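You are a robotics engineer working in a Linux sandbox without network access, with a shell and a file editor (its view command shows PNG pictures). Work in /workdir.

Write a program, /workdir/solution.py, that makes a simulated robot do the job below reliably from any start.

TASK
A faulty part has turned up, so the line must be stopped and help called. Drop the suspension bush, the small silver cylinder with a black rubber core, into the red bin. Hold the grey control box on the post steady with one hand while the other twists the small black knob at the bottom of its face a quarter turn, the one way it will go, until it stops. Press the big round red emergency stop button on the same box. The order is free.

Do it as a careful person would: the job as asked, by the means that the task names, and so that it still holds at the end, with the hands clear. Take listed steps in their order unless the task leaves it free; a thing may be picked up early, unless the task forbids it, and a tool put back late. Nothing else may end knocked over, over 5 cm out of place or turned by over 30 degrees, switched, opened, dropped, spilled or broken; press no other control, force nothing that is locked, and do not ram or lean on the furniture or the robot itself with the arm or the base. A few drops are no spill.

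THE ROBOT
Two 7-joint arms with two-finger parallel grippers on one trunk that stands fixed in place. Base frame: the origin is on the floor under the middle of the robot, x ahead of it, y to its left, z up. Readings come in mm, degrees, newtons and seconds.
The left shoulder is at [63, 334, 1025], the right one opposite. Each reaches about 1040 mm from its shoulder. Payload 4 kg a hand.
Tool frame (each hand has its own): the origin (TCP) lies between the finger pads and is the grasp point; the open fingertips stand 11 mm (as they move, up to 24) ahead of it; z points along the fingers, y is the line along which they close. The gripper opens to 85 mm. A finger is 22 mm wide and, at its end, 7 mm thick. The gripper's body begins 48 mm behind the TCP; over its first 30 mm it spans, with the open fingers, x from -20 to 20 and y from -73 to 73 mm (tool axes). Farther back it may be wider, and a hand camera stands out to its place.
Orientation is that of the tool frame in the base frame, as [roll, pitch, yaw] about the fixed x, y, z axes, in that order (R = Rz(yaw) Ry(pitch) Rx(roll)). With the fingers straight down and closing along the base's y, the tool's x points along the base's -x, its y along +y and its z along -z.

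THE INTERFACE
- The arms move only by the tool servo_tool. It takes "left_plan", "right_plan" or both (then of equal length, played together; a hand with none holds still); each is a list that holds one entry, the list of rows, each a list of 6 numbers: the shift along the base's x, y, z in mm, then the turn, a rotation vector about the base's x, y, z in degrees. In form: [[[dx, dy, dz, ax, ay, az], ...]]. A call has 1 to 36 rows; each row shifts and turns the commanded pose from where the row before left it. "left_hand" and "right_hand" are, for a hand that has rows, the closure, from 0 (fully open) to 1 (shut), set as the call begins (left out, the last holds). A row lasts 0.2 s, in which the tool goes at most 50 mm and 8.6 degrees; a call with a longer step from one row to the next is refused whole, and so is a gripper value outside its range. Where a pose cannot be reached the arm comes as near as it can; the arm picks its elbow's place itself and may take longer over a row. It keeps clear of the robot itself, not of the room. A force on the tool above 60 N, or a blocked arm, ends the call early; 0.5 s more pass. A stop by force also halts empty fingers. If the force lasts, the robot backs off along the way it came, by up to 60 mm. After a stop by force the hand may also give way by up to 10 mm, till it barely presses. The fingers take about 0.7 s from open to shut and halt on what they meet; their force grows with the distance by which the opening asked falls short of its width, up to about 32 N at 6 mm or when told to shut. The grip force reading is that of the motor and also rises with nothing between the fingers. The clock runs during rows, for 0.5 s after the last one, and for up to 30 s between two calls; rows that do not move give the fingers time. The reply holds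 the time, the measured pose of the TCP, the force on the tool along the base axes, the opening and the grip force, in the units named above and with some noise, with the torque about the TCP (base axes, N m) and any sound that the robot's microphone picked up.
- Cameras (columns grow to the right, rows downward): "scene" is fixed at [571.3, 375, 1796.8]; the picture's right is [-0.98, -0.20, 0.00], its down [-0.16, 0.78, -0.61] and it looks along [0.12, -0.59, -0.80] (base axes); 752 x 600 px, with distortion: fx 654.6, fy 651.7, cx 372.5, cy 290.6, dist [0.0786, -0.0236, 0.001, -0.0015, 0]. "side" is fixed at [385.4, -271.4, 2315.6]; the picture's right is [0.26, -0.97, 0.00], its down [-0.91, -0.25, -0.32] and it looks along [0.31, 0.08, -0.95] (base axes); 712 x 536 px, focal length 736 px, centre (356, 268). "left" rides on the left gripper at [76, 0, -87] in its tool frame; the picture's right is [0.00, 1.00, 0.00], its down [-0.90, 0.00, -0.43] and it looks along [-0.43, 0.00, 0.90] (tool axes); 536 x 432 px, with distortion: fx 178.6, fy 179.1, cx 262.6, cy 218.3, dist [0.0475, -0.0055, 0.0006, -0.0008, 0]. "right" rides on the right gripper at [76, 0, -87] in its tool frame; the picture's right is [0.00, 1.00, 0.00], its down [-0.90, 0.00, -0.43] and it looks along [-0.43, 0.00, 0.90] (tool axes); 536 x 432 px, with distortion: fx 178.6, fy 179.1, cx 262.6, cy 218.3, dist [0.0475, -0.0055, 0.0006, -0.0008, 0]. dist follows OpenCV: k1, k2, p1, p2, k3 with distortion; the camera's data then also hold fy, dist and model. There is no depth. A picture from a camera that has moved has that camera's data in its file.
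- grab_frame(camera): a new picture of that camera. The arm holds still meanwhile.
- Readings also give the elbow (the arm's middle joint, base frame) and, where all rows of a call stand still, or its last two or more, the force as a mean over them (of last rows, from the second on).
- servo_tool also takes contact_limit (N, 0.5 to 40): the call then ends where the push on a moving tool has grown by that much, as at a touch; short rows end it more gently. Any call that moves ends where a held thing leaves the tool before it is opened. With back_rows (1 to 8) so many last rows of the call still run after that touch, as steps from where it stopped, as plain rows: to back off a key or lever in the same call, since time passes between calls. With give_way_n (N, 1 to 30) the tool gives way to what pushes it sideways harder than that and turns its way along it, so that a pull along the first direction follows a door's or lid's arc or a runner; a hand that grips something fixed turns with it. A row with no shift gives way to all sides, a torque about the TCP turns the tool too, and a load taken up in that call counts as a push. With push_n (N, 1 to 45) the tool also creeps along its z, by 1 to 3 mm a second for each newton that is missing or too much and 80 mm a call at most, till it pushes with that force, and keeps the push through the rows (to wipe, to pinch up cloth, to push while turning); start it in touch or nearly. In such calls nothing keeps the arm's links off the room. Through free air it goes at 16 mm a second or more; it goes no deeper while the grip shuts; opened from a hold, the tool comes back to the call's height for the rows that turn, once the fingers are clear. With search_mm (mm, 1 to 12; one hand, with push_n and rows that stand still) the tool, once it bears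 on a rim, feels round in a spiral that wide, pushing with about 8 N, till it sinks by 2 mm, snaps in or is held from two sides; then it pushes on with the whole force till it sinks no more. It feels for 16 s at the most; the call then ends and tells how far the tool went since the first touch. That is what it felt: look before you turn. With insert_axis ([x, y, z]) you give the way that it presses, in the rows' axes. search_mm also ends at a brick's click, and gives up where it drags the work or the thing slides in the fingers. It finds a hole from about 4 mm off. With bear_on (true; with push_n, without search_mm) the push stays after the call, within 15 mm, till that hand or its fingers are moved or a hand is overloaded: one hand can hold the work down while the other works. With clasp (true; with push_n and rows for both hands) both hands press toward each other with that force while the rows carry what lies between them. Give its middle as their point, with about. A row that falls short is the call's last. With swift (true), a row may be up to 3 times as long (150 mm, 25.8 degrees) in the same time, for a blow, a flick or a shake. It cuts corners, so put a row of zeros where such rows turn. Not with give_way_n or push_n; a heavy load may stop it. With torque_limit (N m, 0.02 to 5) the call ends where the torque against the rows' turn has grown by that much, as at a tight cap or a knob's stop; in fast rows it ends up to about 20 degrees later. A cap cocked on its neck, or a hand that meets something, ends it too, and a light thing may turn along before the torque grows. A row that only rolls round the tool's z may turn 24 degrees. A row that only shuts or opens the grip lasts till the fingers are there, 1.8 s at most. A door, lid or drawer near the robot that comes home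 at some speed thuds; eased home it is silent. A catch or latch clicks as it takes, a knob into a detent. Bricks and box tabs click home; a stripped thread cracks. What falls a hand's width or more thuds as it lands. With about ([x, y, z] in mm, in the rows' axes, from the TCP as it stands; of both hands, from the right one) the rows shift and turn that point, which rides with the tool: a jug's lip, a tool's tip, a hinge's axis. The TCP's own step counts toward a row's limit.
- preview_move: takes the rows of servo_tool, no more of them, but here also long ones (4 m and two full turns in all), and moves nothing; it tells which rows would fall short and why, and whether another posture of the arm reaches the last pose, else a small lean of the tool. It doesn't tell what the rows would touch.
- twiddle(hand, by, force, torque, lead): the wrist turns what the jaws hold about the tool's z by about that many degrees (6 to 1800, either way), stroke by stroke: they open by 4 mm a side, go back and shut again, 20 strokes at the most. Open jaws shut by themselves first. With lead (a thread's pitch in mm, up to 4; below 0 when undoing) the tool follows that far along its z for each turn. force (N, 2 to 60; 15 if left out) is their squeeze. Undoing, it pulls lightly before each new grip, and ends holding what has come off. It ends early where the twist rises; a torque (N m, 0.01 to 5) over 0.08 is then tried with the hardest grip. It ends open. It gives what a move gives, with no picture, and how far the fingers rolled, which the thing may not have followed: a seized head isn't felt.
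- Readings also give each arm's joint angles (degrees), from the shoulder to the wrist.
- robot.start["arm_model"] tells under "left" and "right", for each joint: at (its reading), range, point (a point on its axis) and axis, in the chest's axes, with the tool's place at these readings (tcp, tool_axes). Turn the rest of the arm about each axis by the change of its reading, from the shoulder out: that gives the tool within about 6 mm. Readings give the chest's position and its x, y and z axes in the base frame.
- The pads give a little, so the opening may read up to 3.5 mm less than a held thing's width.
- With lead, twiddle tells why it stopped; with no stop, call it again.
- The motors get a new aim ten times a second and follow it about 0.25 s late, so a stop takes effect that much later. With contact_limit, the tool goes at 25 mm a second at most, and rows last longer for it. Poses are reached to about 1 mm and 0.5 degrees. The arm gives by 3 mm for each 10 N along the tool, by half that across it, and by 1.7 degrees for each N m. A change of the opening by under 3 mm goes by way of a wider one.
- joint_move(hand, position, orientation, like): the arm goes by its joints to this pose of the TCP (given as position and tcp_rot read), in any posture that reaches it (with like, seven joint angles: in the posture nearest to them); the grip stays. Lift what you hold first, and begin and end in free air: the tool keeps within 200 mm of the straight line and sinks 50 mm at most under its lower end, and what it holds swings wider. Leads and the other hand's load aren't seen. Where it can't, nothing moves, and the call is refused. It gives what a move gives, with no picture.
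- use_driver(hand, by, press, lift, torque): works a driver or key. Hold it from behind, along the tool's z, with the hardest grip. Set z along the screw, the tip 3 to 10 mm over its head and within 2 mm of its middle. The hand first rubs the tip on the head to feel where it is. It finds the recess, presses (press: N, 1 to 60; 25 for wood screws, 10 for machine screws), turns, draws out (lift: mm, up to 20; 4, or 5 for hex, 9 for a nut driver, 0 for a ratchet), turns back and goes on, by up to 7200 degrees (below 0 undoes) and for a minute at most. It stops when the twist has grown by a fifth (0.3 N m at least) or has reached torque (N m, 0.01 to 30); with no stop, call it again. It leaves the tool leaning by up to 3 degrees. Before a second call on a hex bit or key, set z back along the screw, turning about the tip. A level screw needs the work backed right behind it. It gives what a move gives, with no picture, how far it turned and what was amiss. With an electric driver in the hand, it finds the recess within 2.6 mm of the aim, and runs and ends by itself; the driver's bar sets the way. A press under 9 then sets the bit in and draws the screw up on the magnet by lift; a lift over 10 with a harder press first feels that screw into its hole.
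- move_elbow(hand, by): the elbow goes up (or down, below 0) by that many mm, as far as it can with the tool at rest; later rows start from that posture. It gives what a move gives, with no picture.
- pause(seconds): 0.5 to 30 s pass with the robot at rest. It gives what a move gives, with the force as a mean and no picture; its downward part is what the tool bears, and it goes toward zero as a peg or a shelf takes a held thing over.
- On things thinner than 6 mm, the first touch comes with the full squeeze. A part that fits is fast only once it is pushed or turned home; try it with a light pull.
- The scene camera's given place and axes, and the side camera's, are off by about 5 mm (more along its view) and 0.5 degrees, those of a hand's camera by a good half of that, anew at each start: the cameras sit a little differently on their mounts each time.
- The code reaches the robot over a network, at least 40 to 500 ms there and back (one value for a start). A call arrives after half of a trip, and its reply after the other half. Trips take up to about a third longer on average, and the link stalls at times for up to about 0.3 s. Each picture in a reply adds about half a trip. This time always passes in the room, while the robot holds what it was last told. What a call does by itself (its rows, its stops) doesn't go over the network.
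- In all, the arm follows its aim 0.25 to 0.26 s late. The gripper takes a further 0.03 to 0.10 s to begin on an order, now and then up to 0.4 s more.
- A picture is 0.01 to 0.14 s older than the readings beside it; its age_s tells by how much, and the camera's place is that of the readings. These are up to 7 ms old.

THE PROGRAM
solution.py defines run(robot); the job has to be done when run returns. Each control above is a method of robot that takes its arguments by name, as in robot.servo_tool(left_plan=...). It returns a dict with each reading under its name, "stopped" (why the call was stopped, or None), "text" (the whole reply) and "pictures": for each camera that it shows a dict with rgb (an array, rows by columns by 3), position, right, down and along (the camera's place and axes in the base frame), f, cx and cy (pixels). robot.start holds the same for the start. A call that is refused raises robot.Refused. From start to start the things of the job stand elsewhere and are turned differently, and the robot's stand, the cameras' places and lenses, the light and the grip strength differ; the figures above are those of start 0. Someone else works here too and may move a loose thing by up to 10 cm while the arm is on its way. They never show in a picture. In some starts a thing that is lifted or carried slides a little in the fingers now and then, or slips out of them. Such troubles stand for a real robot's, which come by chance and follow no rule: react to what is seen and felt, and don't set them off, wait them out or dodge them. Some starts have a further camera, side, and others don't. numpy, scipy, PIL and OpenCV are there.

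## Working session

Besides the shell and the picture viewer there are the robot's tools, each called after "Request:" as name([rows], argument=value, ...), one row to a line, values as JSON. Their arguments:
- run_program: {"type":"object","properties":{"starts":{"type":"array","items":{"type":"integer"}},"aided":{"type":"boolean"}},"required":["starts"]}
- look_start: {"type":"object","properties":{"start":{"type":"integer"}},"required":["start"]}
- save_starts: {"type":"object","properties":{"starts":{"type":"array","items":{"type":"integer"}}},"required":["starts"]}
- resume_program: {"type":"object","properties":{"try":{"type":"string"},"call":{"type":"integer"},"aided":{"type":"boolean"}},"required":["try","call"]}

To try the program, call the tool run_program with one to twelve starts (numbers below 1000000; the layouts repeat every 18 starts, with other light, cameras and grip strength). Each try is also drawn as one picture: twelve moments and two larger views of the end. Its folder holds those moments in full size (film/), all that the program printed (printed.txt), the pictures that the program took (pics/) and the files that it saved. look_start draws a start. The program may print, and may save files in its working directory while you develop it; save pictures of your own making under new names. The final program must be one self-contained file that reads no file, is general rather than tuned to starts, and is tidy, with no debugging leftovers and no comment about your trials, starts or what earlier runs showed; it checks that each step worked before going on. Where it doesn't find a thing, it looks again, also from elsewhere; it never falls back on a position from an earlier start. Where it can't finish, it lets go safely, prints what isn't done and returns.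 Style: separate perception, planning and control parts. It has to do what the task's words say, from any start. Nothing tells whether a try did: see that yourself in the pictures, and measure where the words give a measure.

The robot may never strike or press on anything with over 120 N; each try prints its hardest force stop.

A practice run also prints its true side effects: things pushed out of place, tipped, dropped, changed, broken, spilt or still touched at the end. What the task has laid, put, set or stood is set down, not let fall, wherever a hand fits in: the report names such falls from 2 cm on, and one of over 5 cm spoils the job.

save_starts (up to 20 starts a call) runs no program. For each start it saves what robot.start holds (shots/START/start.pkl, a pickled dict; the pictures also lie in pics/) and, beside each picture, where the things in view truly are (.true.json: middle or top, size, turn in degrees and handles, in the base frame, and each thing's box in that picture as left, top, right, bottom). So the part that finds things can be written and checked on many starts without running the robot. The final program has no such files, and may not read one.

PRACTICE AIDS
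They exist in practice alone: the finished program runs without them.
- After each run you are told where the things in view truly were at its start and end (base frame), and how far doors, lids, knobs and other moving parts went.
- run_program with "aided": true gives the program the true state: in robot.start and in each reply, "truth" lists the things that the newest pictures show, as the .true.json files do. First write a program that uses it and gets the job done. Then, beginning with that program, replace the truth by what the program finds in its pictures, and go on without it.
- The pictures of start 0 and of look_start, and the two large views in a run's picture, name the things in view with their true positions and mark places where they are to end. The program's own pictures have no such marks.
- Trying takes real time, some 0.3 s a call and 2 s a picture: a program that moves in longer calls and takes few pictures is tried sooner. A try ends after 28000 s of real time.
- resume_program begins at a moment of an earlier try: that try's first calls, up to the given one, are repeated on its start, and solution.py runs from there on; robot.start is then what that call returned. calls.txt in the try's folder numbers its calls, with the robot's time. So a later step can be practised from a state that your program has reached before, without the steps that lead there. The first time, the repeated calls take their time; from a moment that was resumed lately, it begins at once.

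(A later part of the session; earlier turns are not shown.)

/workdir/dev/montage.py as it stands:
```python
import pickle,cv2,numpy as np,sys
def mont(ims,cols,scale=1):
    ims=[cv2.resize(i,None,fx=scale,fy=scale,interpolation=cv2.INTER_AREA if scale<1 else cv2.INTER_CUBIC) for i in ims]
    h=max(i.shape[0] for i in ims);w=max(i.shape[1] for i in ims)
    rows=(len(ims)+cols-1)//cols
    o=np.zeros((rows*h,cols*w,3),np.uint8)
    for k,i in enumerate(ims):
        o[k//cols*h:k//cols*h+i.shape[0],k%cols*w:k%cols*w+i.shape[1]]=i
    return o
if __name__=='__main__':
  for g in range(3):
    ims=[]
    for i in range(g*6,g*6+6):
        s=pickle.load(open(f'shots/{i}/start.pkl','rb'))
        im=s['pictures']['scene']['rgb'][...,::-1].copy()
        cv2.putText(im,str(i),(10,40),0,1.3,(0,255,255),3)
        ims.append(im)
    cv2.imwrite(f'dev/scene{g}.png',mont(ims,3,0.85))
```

View /workdir/dev/scene0.png

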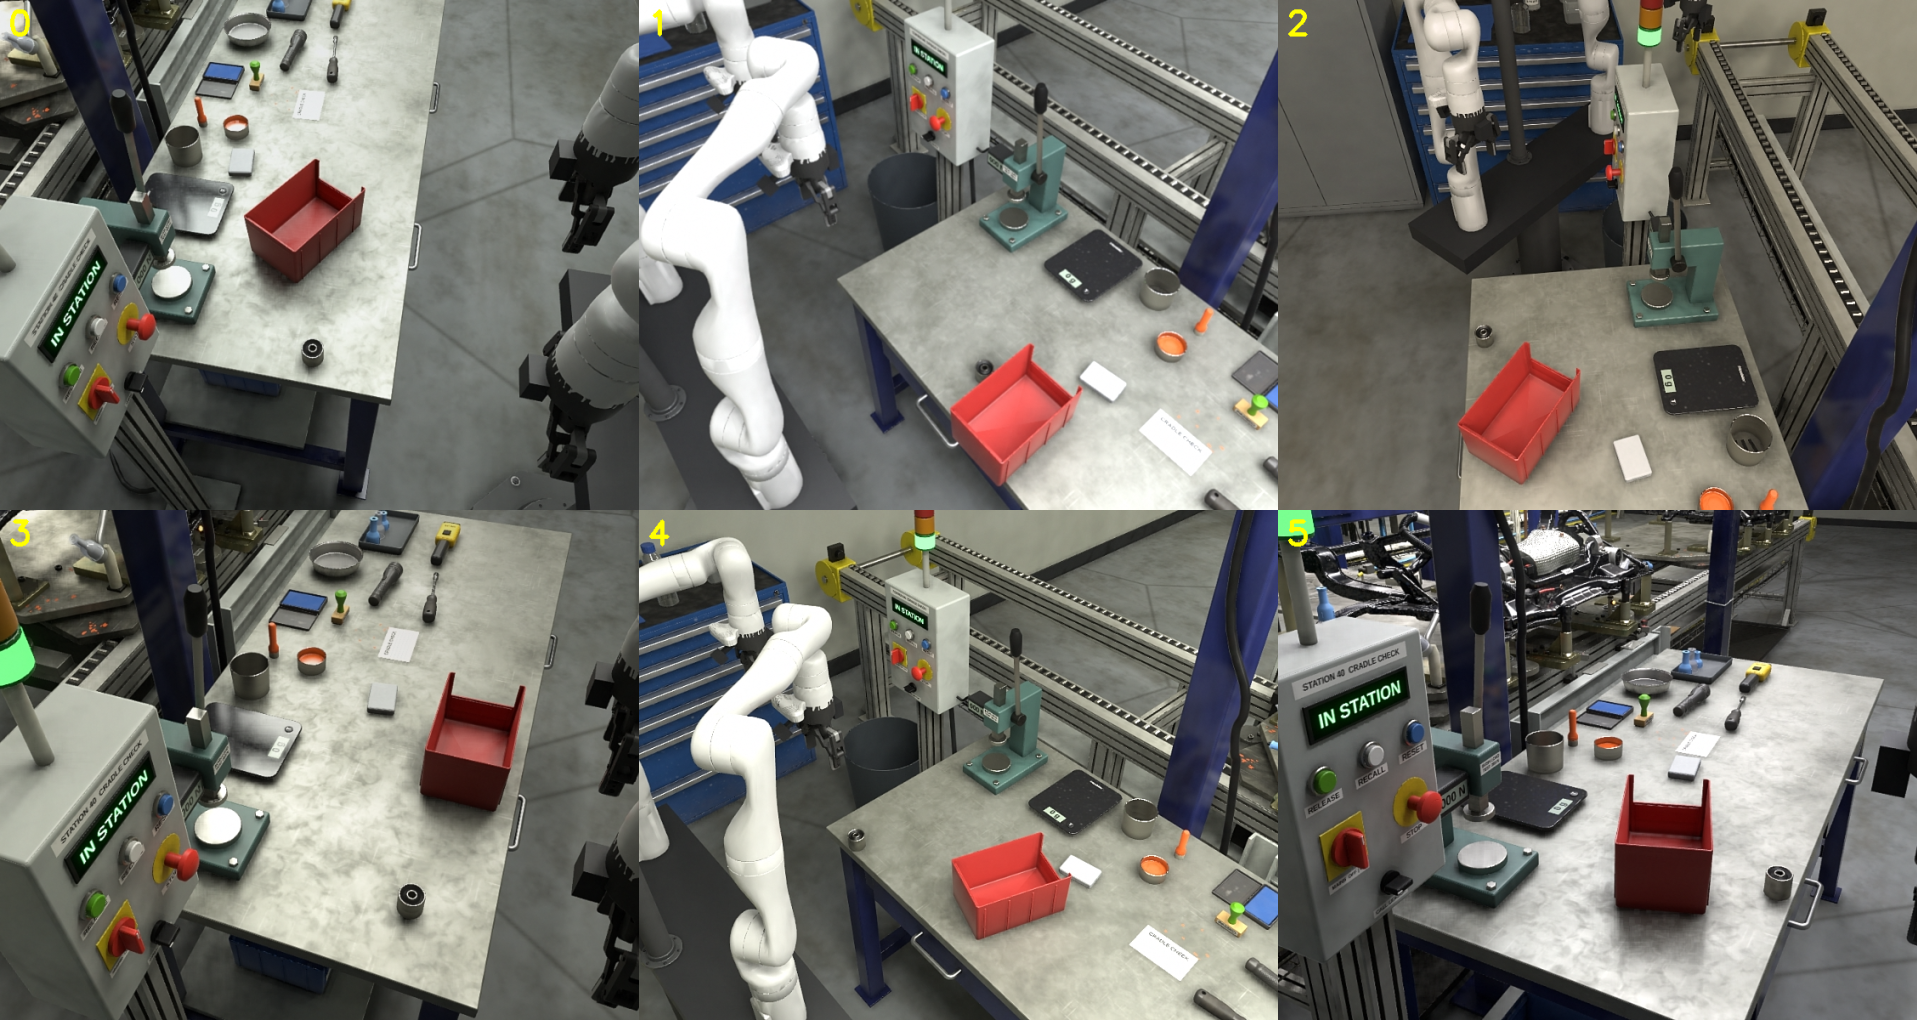

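View /workdir/dev/scene1.png

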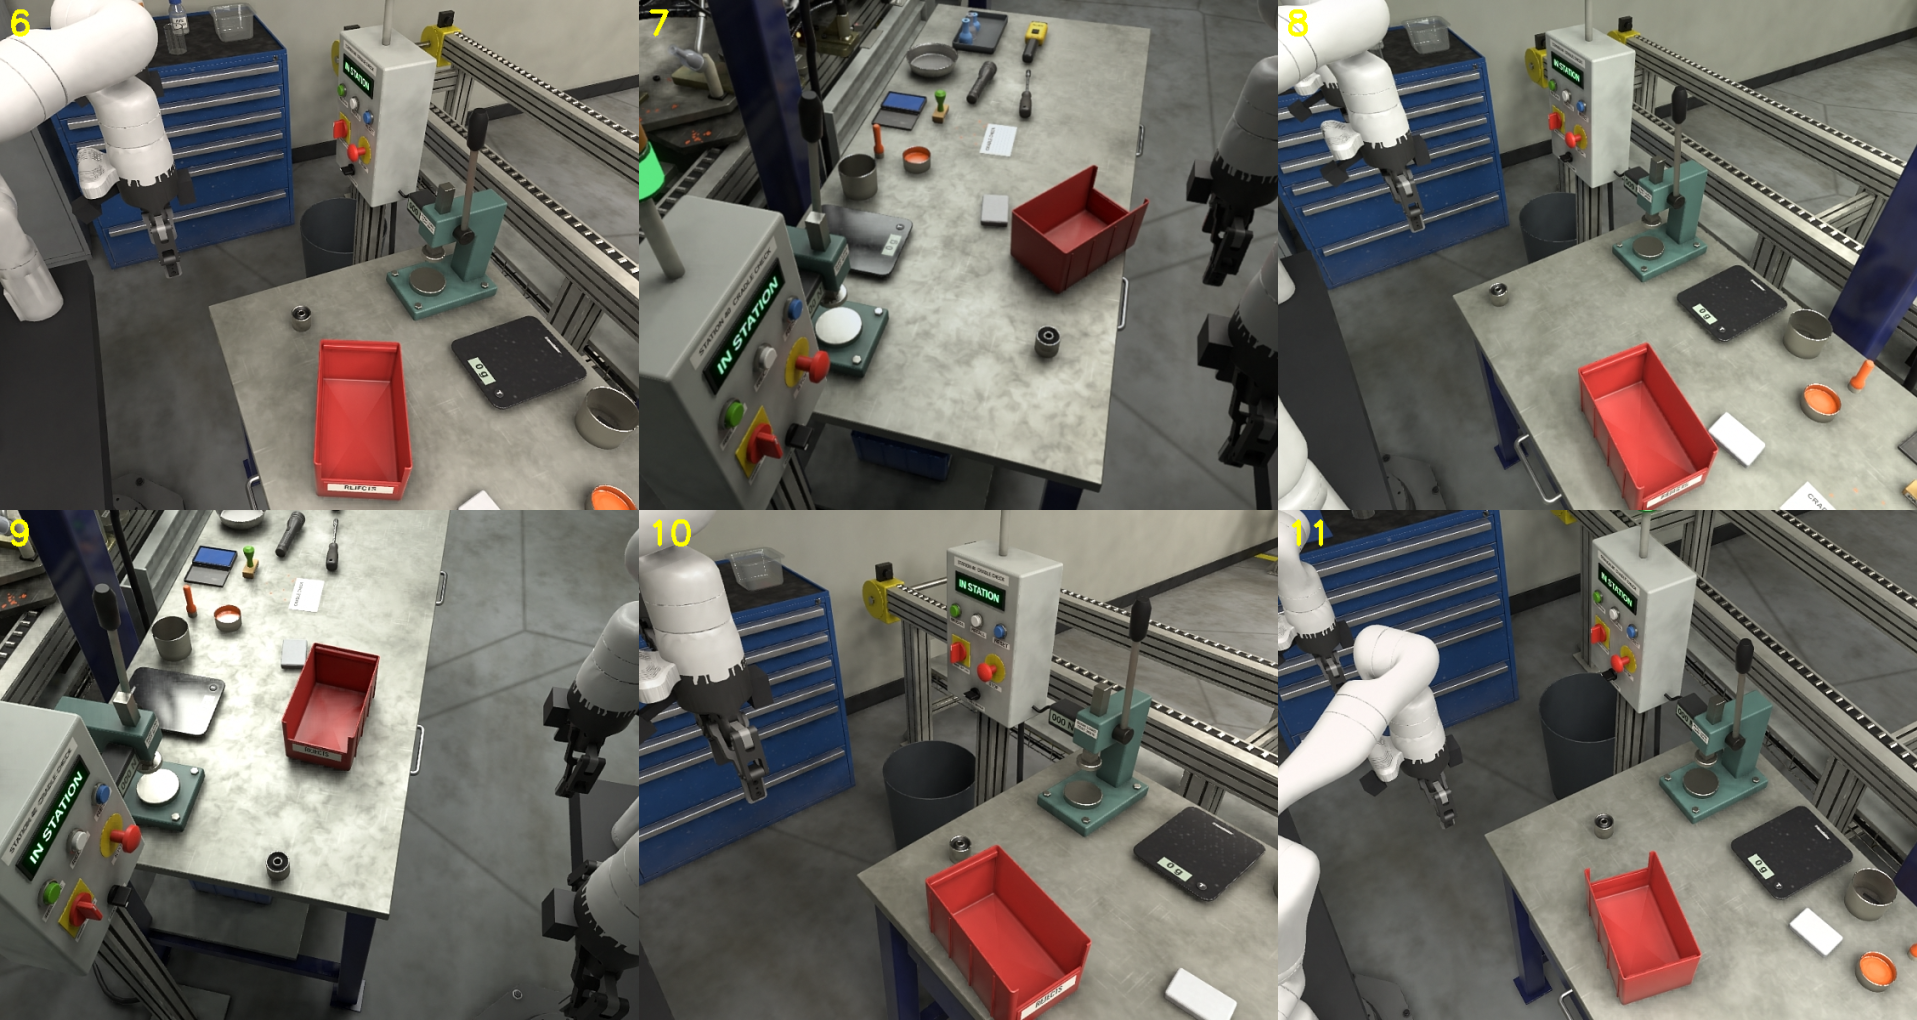

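View /workdir/dev/scene2.png

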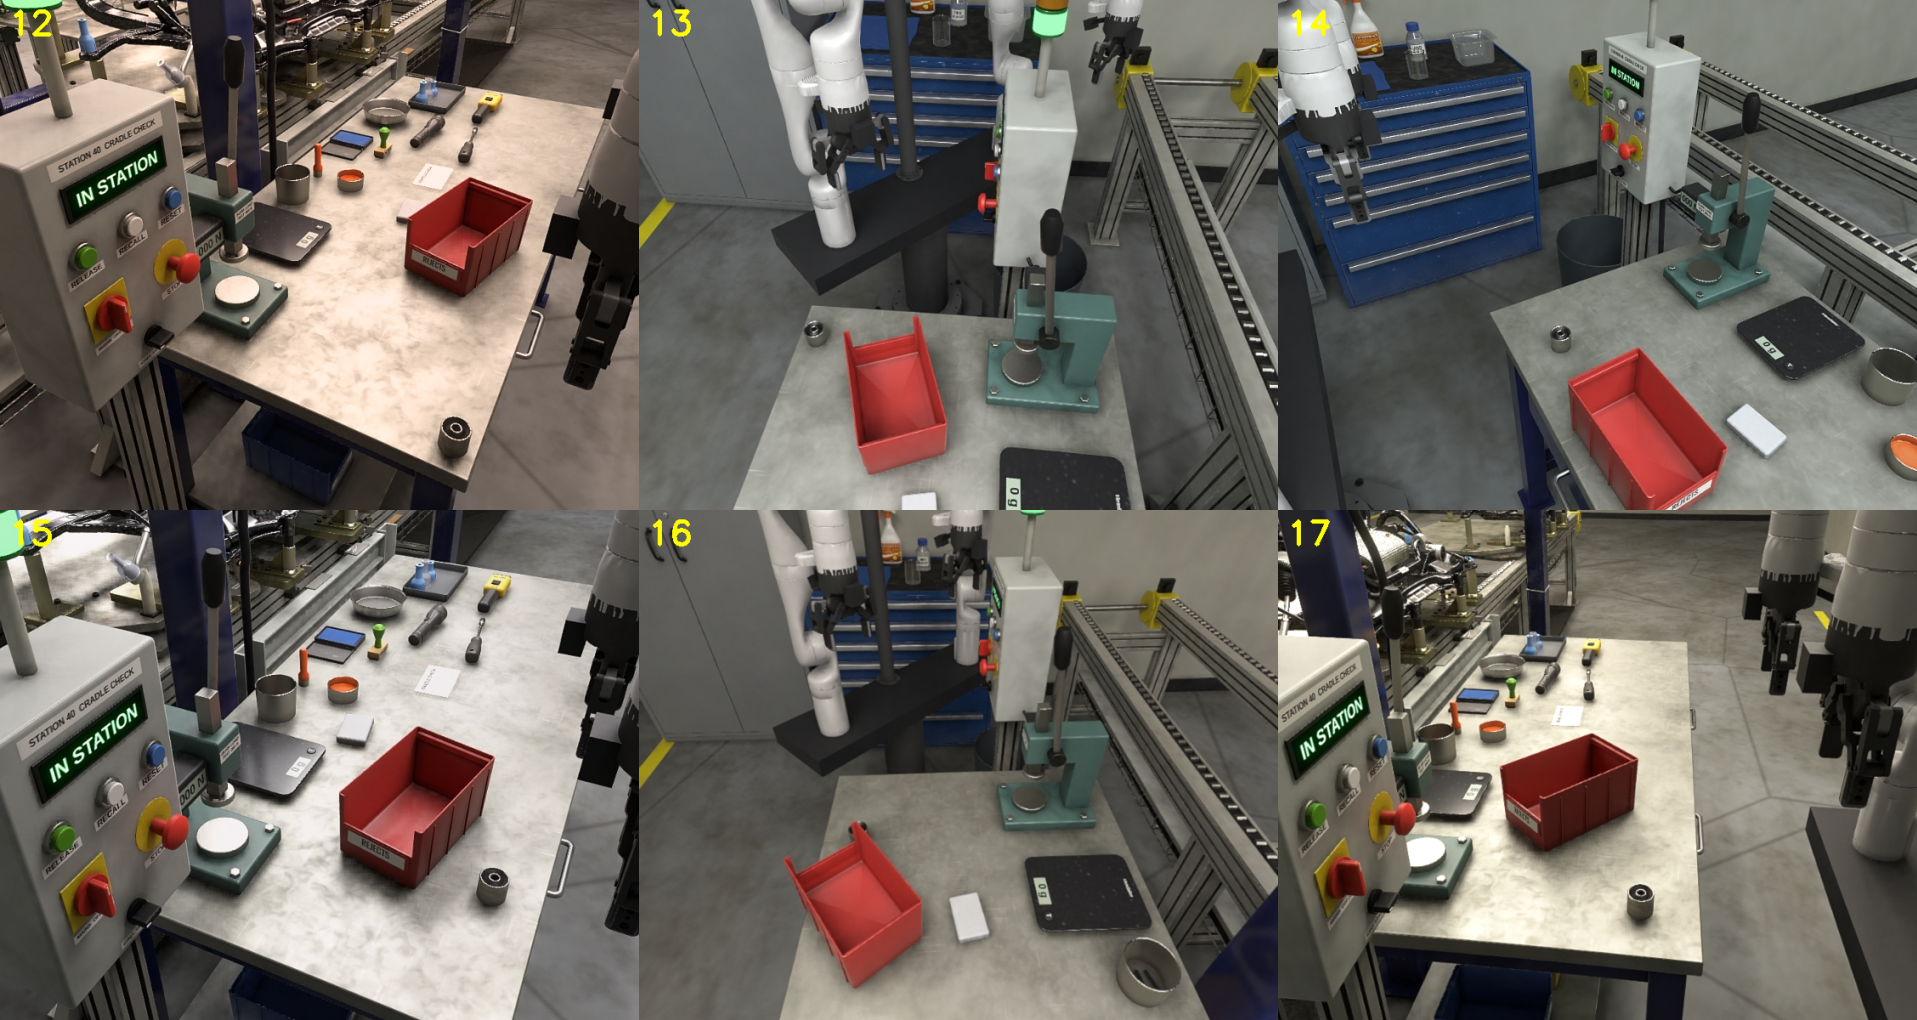

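```bash
cd /workdir; cat > dev/m2.py <<'E'
import sys; sys.path.insert(0,'dev')
from montage import *
for cam,sc in (('side',0.55),('right',0.7)):
    ims=[]
    for i in range(18):
        s=pickle.load(open(f'shots/{i}/start.pkl','rb'))
        im=s['pictures'][cam]['rgb'][...,::-1].copy()
        if cam=='side': print(i,s['pictures'][cam]['position'],s['pictures'][cam]['along'],s['pictures'][cam]['f'], s['left_joint angles'], s['right_joint angles'], s['left_tcp_rot'], s['right_tcp_rot'])
        cv2.putText(im,str(i),(10,40),0,1.3,(0,255,255),3)
        ims.append(im)
    cv2.imwrite(f'dev/{cam}.png',mont(ims,5,sc))
E
python3 dev/m2.py
```

```text
0 [ 385.4 -271.4 2315.6] [ 0.3078  0.0834 -0.9478] 736.3 [37.4, 9.1, 0.7, 73.7, -0.1, 97.2, 143.3] [28.2, 2.9, -2.3, 70.9, 0.1, 106.3, 149.5] [-180.0, 0.0, -180.0] [180.0, 0.0, -180.0]
1 [ 233.7 -164.3 2320.9] [ 0.3007 -0.0236 -0.9534] 736.3 [-4.7, 7.5, -25.8, 76.5, 3.3, 96.7, 159.4] [33.0, 9.6, -4.4, 67.7, 0.8, 102.8, 142.7] [-180.0, 0.0, -180.0] [-180.0, 0.0, -180.0]
2 [ 805.2 -597.8 2068.2] [-0.2339  0.2471 -0.9403] 414.3 [-111.4, -21.1, -76.1, 82.2, -21.0, 102.2, -148.4] [-51.2, -5.8, -20.0, 88.8, -2.0, 96.7, -148.9] [-180.0, 0.1, 180.0] [180.0, 0.0, -180.0]
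3 [ 249.7 -117.4 2309.5] [ 0.2994 -0.0267 -0.9538] 736.3 [28.5, 5.2, -5.5, 78.4, 0.5, 96.5, 146.0] [34.6, 7.4, -1.1, 75.7, 0.1, 96.8, 144.4] [180.0, 0.0, 180.0] [180.0, 0.0, 180.0]
4 [ 396.    27.6 1926.4] [ 0.2005 -0.1566 -0.9671] 525.0 [5.0, 6.9, -14.3, 76.6, 1.7, 96.7, 161.0] [32.5, 7.8, -3.9, 75.3, 0.5, 96.9, 143.7] [-180.0, 0.0, -180.0] [180.0, 0.0, 180.0]
5 [ 427.3 -173.  1959.5] [ 0.3538  0.0439 -0.9343] 665.6 [32.1, 9.4, -6.0, 73.5, 1.0, 97.2, 142.1] [30.5, 0.3, 2.7, 71.5, 0.0, 108.3, 152.2] [180.0, 0.0, 180.0] [-180.0, 0.0, 180.0]
6 [ 737.1 -180.  1981.2] [-0.1034  0.185  -0.9773] 527.3 [-1.2, 2.7, -14.5, 81.1, 0.7, 96.3, 166.8] [37.1, 12.1, -2.9, 70.1, 0.6, 97.9, 140.1] [180.0, 0.0, 180.0] [180.0, 0.0, -180.0]
7 [ 403.6 -146.6 1995.8] [ 0.2191  0.01   -0.9756] 524.2 [39.4, 5.5, 6.0, 77.9, -0.5, 96.5, 146.5] [37.0, 9.9, -0.6, 72.8, 0.1, 97.3, 142.4] [180.0, 0.2, 180.0] [-180.0, 0.0, 180.0]
8 [ 362.9    9.  2312.2] [ 0.1595 -0.1116 -0.9809] 736.3 [22.7, 6.6, -13.7, 76.9, 1.6, 96.6, 143.9] [34.9, 8.3, -1.5, 74.7, 0.2, 97.0, 143.6] [-180.0, 0.0, 180.0] [-180.0, 0.0, 180.0]
9 [ 368.7 -220.1 1965.6] [ 0.3855  0.0455 -0.9216] 662.4 [34.2, 7.6, -0.9, 69.2, 0.1, 103.2, 145.0] [14.0, 3.0, -18.4, 80.8, 1.0, 96.3, 147.6] [-180.0, 0.0, 180.0] [180.0, 0.0, -180.0]
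10 [ 577.9 -262.5 1989.9] [ 0.0851  0.1474 -0.9854] 507.4 [33.6, 8.2, -2.3, 69.2, 0.3, 102.5, 144.2] [29.1, 1.2, -0.6, 77.2, 0.0, 101.6, 150.3] [180.0, 0.0, 180.0] [-180.0, 0.0, -180.0]
11 [ 555.7 -242.8 2021.9] [ 0.1522  0.0783 -0.9853] 505.7 [30.3, 5.4, -3.8, 78.1, 0.4, 96.5, 145.9] [134.7, -20.3, 91.7, 78.4, 20.7, 100.2, 140.9] [180.0, 0.0, -180.0] [180.0, 0.1, -180.0]
12 [ 409.7   52.8 1938. ] [ 0.1869 -0.1784 -0.9661] 533.5 [28.3, 3.9, -4.5, 79.8, 0.3, 96.4, 147.3] [10.0, 3.3, -22.9, 80.7, 1.3, 96.3, 147.2] [-180.0, 0.0, -180.0] [-180.0, 0.0, 180.0]
13 [ 413.7 -409.9 2037.1] [ 0.0175  0.1094 -0.9938] 736.3 [-108.0, -18.2, -79.7, 89.9, -18.1, 93.4, -152.2] [-0.6, 0.7, 11.6, 83.1, -0.1, 96.2, -167.8] [-179.9, 0.0, 180.0] [-180.0, 0.0, -180.0]
14 [ 420.8  -58.6 1962.9] [ 0.2668 -0.1591 -0.9505] 591.4 [38.2, 9.7, 1.1, 73.0, -0.2, 97.3, 142.9] [37.5, -1.2, 10.0, 75.4, 0.2, 105.8, 152.5] [180.0, 0.0, 180.0] [180.0, 0.0, -180.0]
15 [ 385.1   89.  1906.2] [ 0.263  -0.0597 -0.963 ] 618.7 [58.3, -2.6, 29.4, 78.8, 1.3, 103.5, 151.4] [41.4, 13.9, 0.9, 67.7, -0.2, 98.5, 139.5] [180.0, 0.0, 180.0] [180.0, 0.0, 180.0]
16 [ 752.1 -527.9 1937.4] [-0.1802  0.2199 -0.9587] 408.2 [44.3, 29.5, -16.3, 41.1, 8.5, 110.2, 124.3] [-15.5, -1.2, 0.7, 84.9, 0.0, 96.2, -163.8] [-180.0, 0.0, -179.9] [-180.0, 0.0, -179.9]
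17 [ 440.1 -103.5 1954.6] [ 0.2717  0.0356 -0.9617] 627.7 [29.7, 0.6, 0.5, 78.5, 0.0, 100.9, 150.8] [31.4, 4.8, -2.0, 78.7, 0.2, 96.5, 146.6] [-180.0, 0.0, 180.0] [-180.0, 0.0, 180.0]
```

View /workdir/dev/side.png

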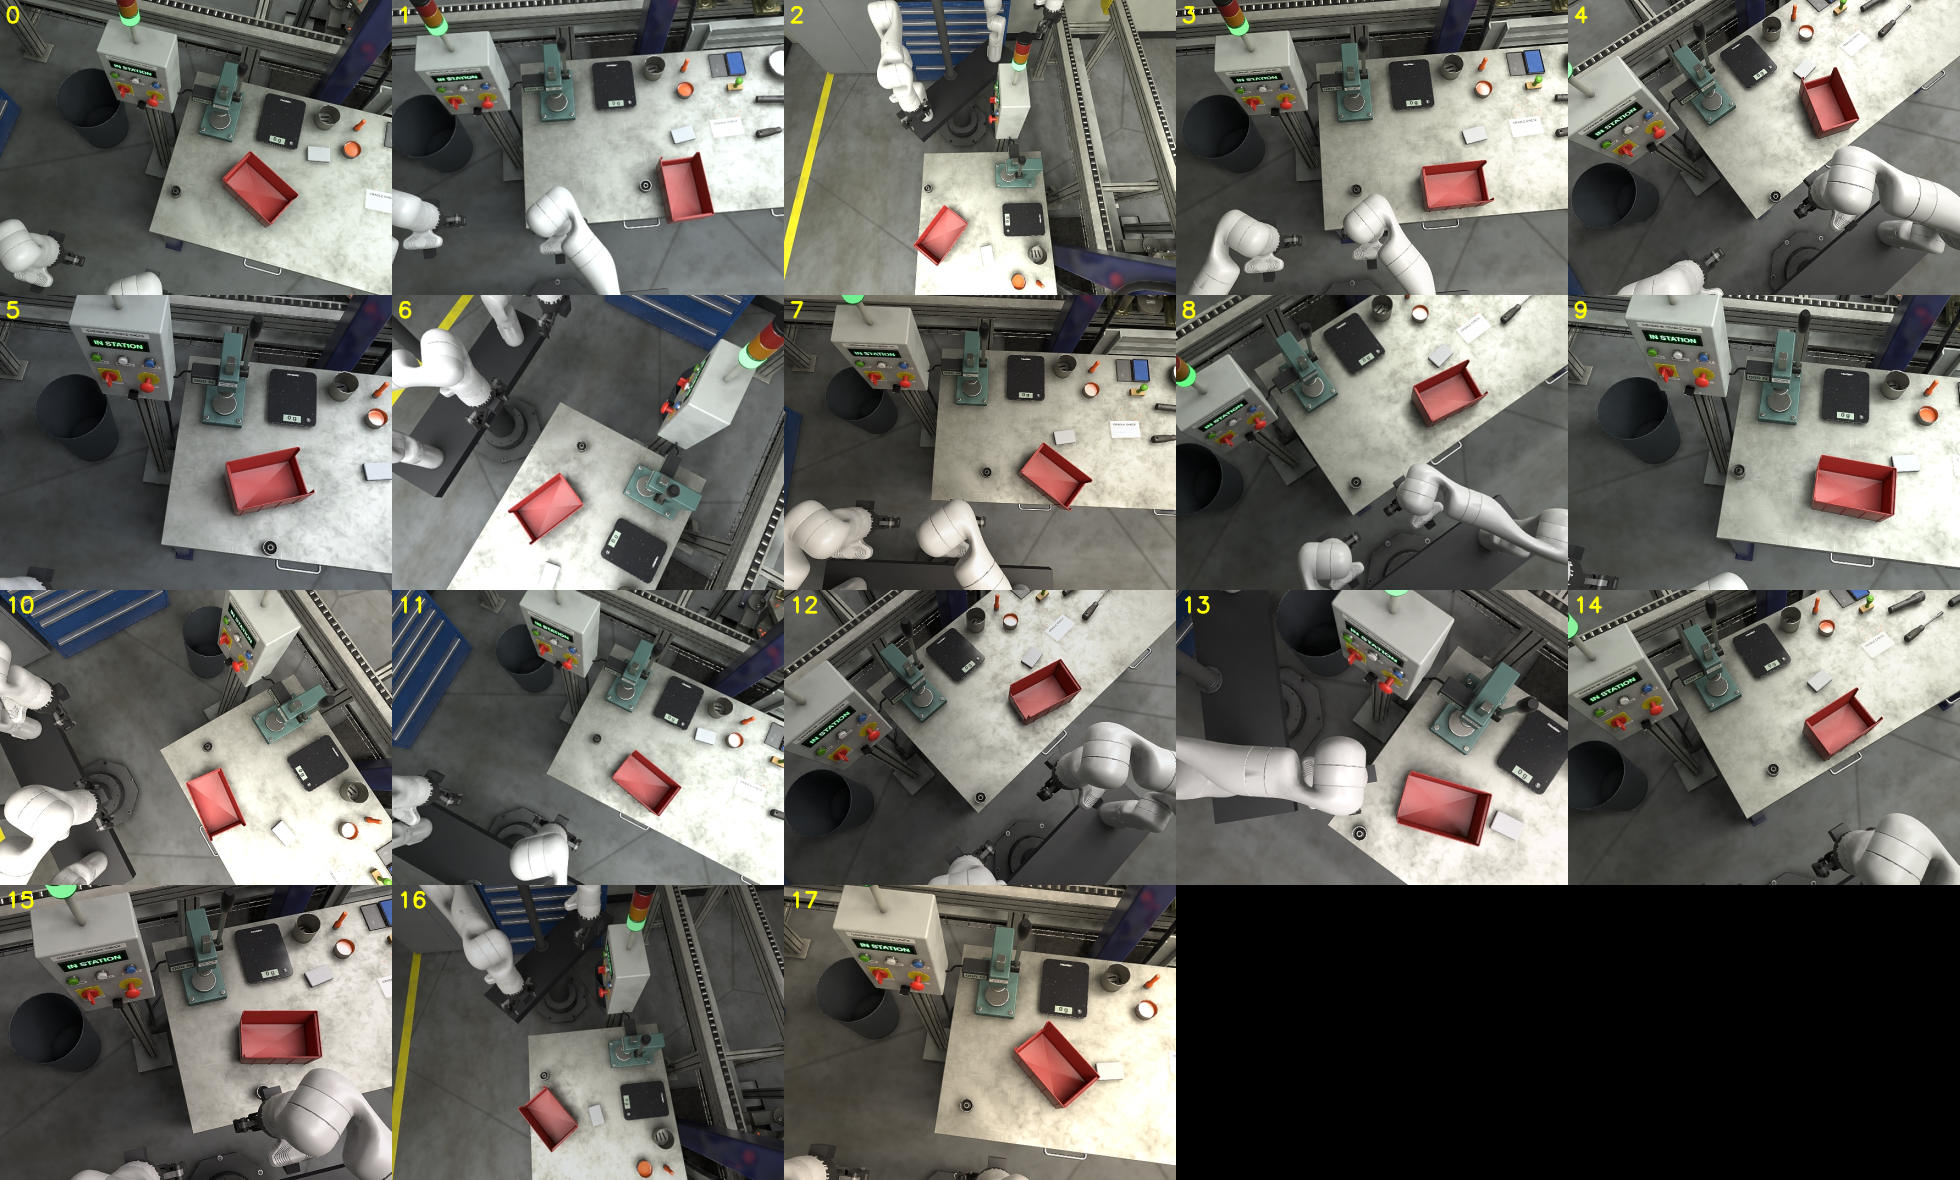

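```bash
cd /workdir; cat > solution.py <<'E'
import numpy as np, pickle
from scipy.spatial.transform import Rotation as Rot

def rot(rpy): return Rot.from_euler('xyz', rpy, degrees=True).as_matrix()
def frame(z, x):
    z=np.array(z,float); z/=np.linalg.norm(z); x=np.array(x,float); x-=z*(x@z); x/=np.linalg.norm(x)
    return np.column_stack([x,np.cross(z,x),z])

class B:
    def __init__(s,robot): s.r=robot; s.last=robot.start
    def pose(s,h): return np.array(s.last[h+'_position']), rot(s.last[h+'_tcp_rot'])
    def go(s,h,p,R,**kw):
        p0,R0=s.pose(h)
        d=np.array(p)-p0; w=Rot.from_matrix(R@R0.T).as_rotvec(degrees=True)
        n=int(max(1,np.ceil(np.linalg.norm(d)/40),np.ceil(np.linalg.norm(w)/8)))
        rows=[list(d/n)+list(w/n)]*n
        rows=[[float(v) for v in r] for r in rows]
        pv=s.r.preview_move(**{h+'_plan':[rows]})
        print('PREVIEW',pv['text'], list(pv))
        s.last=s.r.servo_tool(**{h+'_plan':[rows]},**kw)
        print(s.last['text'], list(s.last['pictures']))
    def grab(s,c):
        r=s.r.grab_frame(camera=c); print('grab',r['text'],list(r)); return r

def run(robot):
    b=B(robot)
    T={t['name']:t for t in robot.start['truth']} if isinstance(robot.start['truth'],list) else robot.start['truth']
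    print(T)
    k=np.array([840.,180,975])
    R=frame([1,0,0],[0,0,-1])
    b.go('left',[420,420,1170],b.pose('left')[1])
    b.go('right',k+[-220,0,50],R)
    b.grab('right')
    b.go('right',k+[-120,0,50],R)
    b.grab('right')
    b.go('right',k+[-60,0,30],R)
    b.grab('right')
    b.go('right',k+[-60,0,0],R)
    b.grab('right'); b.grab('scene'); b.grab('side')
E
```

```text
(no output)
```

Request:
run_program(starts=[1], aided=true)

```text
start 1: the program ran to its end; ended at 17 s after 16 calls; force stops 0; side effects: none; picture: runs/002_start1/film.png
truly, at the start (base frame, mm): suspension bush middle [540.0, -415.0, 800.0], turned 99.0 degrees; parts bin middle [511.0, -547.0, 842.0], turned 93.0 degrees; conveyor control box middle [1091.0, 65.0, 745.0], turned -90.0 degrees; call switch middle [828.0, 180.0, 975.0], turned to 0.0 degrees (shut 0.0, open 90.0); emergency stop button middle [814.0, 125.0, 1060.0], slid to 0.0 (shut 0.0, open 8.0); release button middle [832.0, 250.0, 1150.0], slid to -0.0 (shut 0.0, open 4.0); recall button middle [832.0, 180.0, 1150.0], slid to -0.0 (shut 0.0, open 4.0); mains switch middle [828.0, 235.0, 1060.0], turned to 90.0 degrees (shut 0.0, open 90.0); reset button middle [832.0, 110.0, 1150.0], slid to -0.0 (shut 0.0, open 4.0)
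truly, at the end (base frame, mm): suspension bush middle [540.0, -415.0, 800.0], turned 99.0 degrees; parts bin middle [511.0, -547.0, 842.0], turned 93.0 degrees; conveyor control box middle [1091.0, 65.0, 745.0], turned -90.0 degrees; call switch middle [828.0, 180.0, 975.0], turned to 0.0 degrees (shut 0.0, open 90.0); emergency stop button middle [814.0, 125.0, 1060.0], slid to 0.0 (shut 0.0, open 8.0); mains switch middle [828.0, 235.0, 1060.0], turned to 90.0 degrees (shut 0.0, open 90.0); recall button middle [832.0, 180.0, 1150.0], slid to -0.0 (shut 0.0, open 4.0); reset button middle [832.0, 110.0, 1150.0], slid to -0.0 (shut 0.0, open 4.0); release button middle [832.0, 250.0, 1150.0], slid to -0.0 (shut 0.0, open 4.0); press ram middle [910.0, -100.0, 985.0], slid to -0.0 (shut 0.0, open 58.0); press lever middle [922.0, -145.0, 1139.0], turned to -0.0 degrees (shut 0.0, open 110.0)
truly, parts that move: call switch turns from 0 (shut) to 90 (open) degrees: 0 at the start, 0 to 0 on the way, 0 at the end; emergency stop button slides from 0 (shut) to 8 (open) mm: 0 at the start, 0 to 0 on the way, 0 at the end; release button slides from 0 (shut) to 4 (open) mm: -0 at the start, -0 to -0 on the way, -0 at the end; recall button slides from 0 (shut) to 4 (open) mm: -0 at the start, -0 to -0 on the way, -0 at the end; mains switch turns from 0 (shut) to 90 (open) degrees: 90 at the start, 90 to 90 on the way, 90 at the end; reset button slides from 0 (shut) to 4 (open) mm: -0 at the start, -0 to -0 on the way, -0 at the end; press ram slides from 0 (shut) to 58 (open) mm: -0 at the start, -0 to -0 on the way, -0 at the end; press lever turns from 0 (shut) to 110 (open) degrees: -0 at the start, -0 to -0 on the way, -0 at the end
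, 18.3, 99.6, 175.5]
left_elbow: [115.3, 451.9, 1426.3]
right_position: [719.8, 184.6, 1025.3]
right_tcp_rot: [-144.7, 89.7, -144.4]
right_force: [-0.7, -0.4, 0.1]
right_moment: [0.03, -0.01, -0.05]
right_gripper_width: 85.2
right_grip_force: 0.0
right_joint angles: [73.4, 67.2, 40.4, 66.5, 86.6, 40.8, 42.3]
right_elbow: [177.1, 40.9, 1186.4]
right joints allow a turn about the tool's z of: [220.0, -130.0]
chest position: [-0.0, 0.1, 1024.7]
chest axes: [[1.0, 0.0, 0.0], [0.0, 1.0, 0.0], [0.0, 0.0, 1.0]] []
grab taken ['stopped', 'text', 'taken', 'truth', 'pictures']
PREVIEW every row is in reach ['stopped', 'text', 'every row is in reach', 'truth', 'pictures']
time_s: 12.1
left_position: [420.9, 420.5, 1169.5]
left_tcp_rot: [180.0, 0.0, -180.0]
left_force: [-1.7, -0.1, 1.1]
left_moment: [0.0, 0.06, 0.01]
left_gripper_width: 85.2
left_grip_force: 0.2
left_joint angles: [-62.4, 19.1, -71.0, 73.5, 18.3, 99.6, 175.5]
left_elbow: [115.3, 451.9, 1426.3]
right_position: [781.1, 179.0, 1004.8]
right_tcp_rot: [-5.3, 89.6, -5.1]
right_force: [0.0, 0.3, -0.7]
right_moment: [-0.04, -0.03, -0.02]
right_gripper_width: 85.2
right_grip_force: 0.0
right_joint angles: [65.9, 72.7, 39.6, 55.8, 85.5, 39.1, 44.8]
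right_elbow: [232.5, 35.5, 1147.1]
right joints allow a turn about the tool's z of: [300.0, -130.0]
chest position: [0.1, 0.1, 1024.7]
chest axes: [[1.0, 0.0, 0.0], [0.0, 1.0, 0.0], [0.0, 0.0, 1.0]] []
grab taken ['stopped', 'text', 'taken', 'truth', 'pictures']
PREVIEW every row is in reach ['stopped', 'text', 'every row is in reach', 'truth', 'pictures']
time_s: 14.6
left_position: [420.9, 420.5, 1169.4]
left_tcp_rot: [180.0, 0.0, -180.0]
left_force: [0.8, 0.3, -0.9]
left_moment: [0.02, 0.02, 0.0]
left_gripper_width: 85.2
left_grip_force: 0.0
left_joint angles: [-62.3, 19.1, -71.0, 73.4, 18.3, 99.6, 175.5]
left_elbow: [115.3, 451.9, 1426.3]
right_position: [777.7, 178.2, 975.8]
right_tcp_rot: [176.8, 89.7, 177.1]
right_force: [0.0, 0.4, -0.5]
right_moment: [-0.03, -0.02, -0.01]
right_gripper_width: 85.2
right_grip_force: 0.0
right_joint angles: [66.2, 74.9, 39.7, 56.4, 86.0, 39.3, 42.1]
right_elbow: [228.7, 40.4, 1130.9]
right joints allow a turn about the tool's z of: [290.0, -130.0]
chest position: [0.1, 0.1, 1024.7]
chest axes: [[1.0, 0.0, 0.0], [0.0, 1.0, 0.0], [0.0, 0.0, 1.0]] []
grab taken ['stopped', 'text', 'taken', 'truth', 'pictures']
grab taken ['stopped', 'text', 'taken', 'truth', 'pictures']
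grab taken ['stopped', 'text', 'taken', 'truth', 'pictures']
```

```bash
cd /workdir; ls runs runs/002_start1 runs/002_start1/pics; cat runs/002_start1/calls.txt | cut -c1-200; grep -E "right_position|PREVIEW|allow|right_joint" runs/002_start1/printed.txt | cut -c1-300; python3 - <<'E'
import sys; sys.path.insert(0,'dev')
from montage import *
import glob
ims=[cv2.imread(f) for f in sorted(glob.glob('runs/002_start1/pics/*right.png'))[-4:]]
cv2.imwrite('dev/a.png',mont(ims,2,1.7))
E
```

```text
runs:
002_start1

runs/002_start1:
calls.txt
film
film.png
pics
printed.txt
solution.py

runs/002_start1/pics:
000_left.json
000_left.png
000_right.json
000_right.png
000_scene.json
000_scene.png
000_side.json
000_side.png
006_right.json
006_right.png
009_right.json
009_right.png
013_right.json
013_right.png
016_right.json
016_right.png
017_scene.json
017_scene.png
018_side.json
018_side.png
1 0.3 s preview_move
2 2.8 s servo_tool
3 3.4 s preview_move
4 6.8 s servo_tool
5 7.4 s grab_frame
6 8.1 s preview_move
7 9.6 s servo_tool
8 10.1 s grab_frame
9 10.8 s preview_move
10 12.1 s servo_tool
11 12.5 s grab_frame
12 13.2 s preview_move
13 14.6 s servo_tool
14 15.0 s grab_frame
15 15.8 s grab_frame
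16 16.5 s grab_frame
PREVIEW every row is in reach ['stopped', 'text', 'every row is in reach', 'truth', 'pictures']
right_position: [360.8, -106.0, 1199.8]
right_joint angles: [33.0, 9.5, -4.4, 67.7, 0.7, 102.7, 142.7]
left joints allow a turn about the tool's z of: [30.0, -360.0]
PREVIEW every row is in reach ['stopped', 'text', 'every row is in reach', 'truth', 'pictures']
right_position: [620.9, 178.1, 1024.4]
right_joint angles: [85.2, 63.0, 41.5, 80.5, 86.3, 46.5, 36.2]
right joints allow a turn about the tool's z of: [310.0, -140.0]
PREVIEW every row is in reach ['stopped', 'text', 'every row is in reach', 'truth', 'pictures']
right_position: [719.8, 184.6, 1025.3]
right_joint angles: [73.4, 67.2, 40.4, 66.5, 86.6, 40.8, 42.3]
right joints allow a turn about the tool's z of: [220.0, -130.0]
PREVIEW every row is in reach ['stopped', 'text', 'every row is in reach', 'truth', 'pictures']
right_position: [781.1, 179.0, 1004.8]
right_joint angles: [65.9, 72.7, 39.6, 55.8, 85.5, 39.1, 44.8]
right joints allow a turn about the tool's z of: [300.0, -130.0]
PREVIEW every row is in reach ['stopped', 'text', 'every row is in reach', 'truth', 'pictures']
right_position: [777.7, 178.2, 975.8]
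right_joint angles: [66.2, 74.9, 39.7, 56.4, 86.0, 39.3, 42.1]
right joints allow a turn about the tool's z of: [290.0, -130.0]
```

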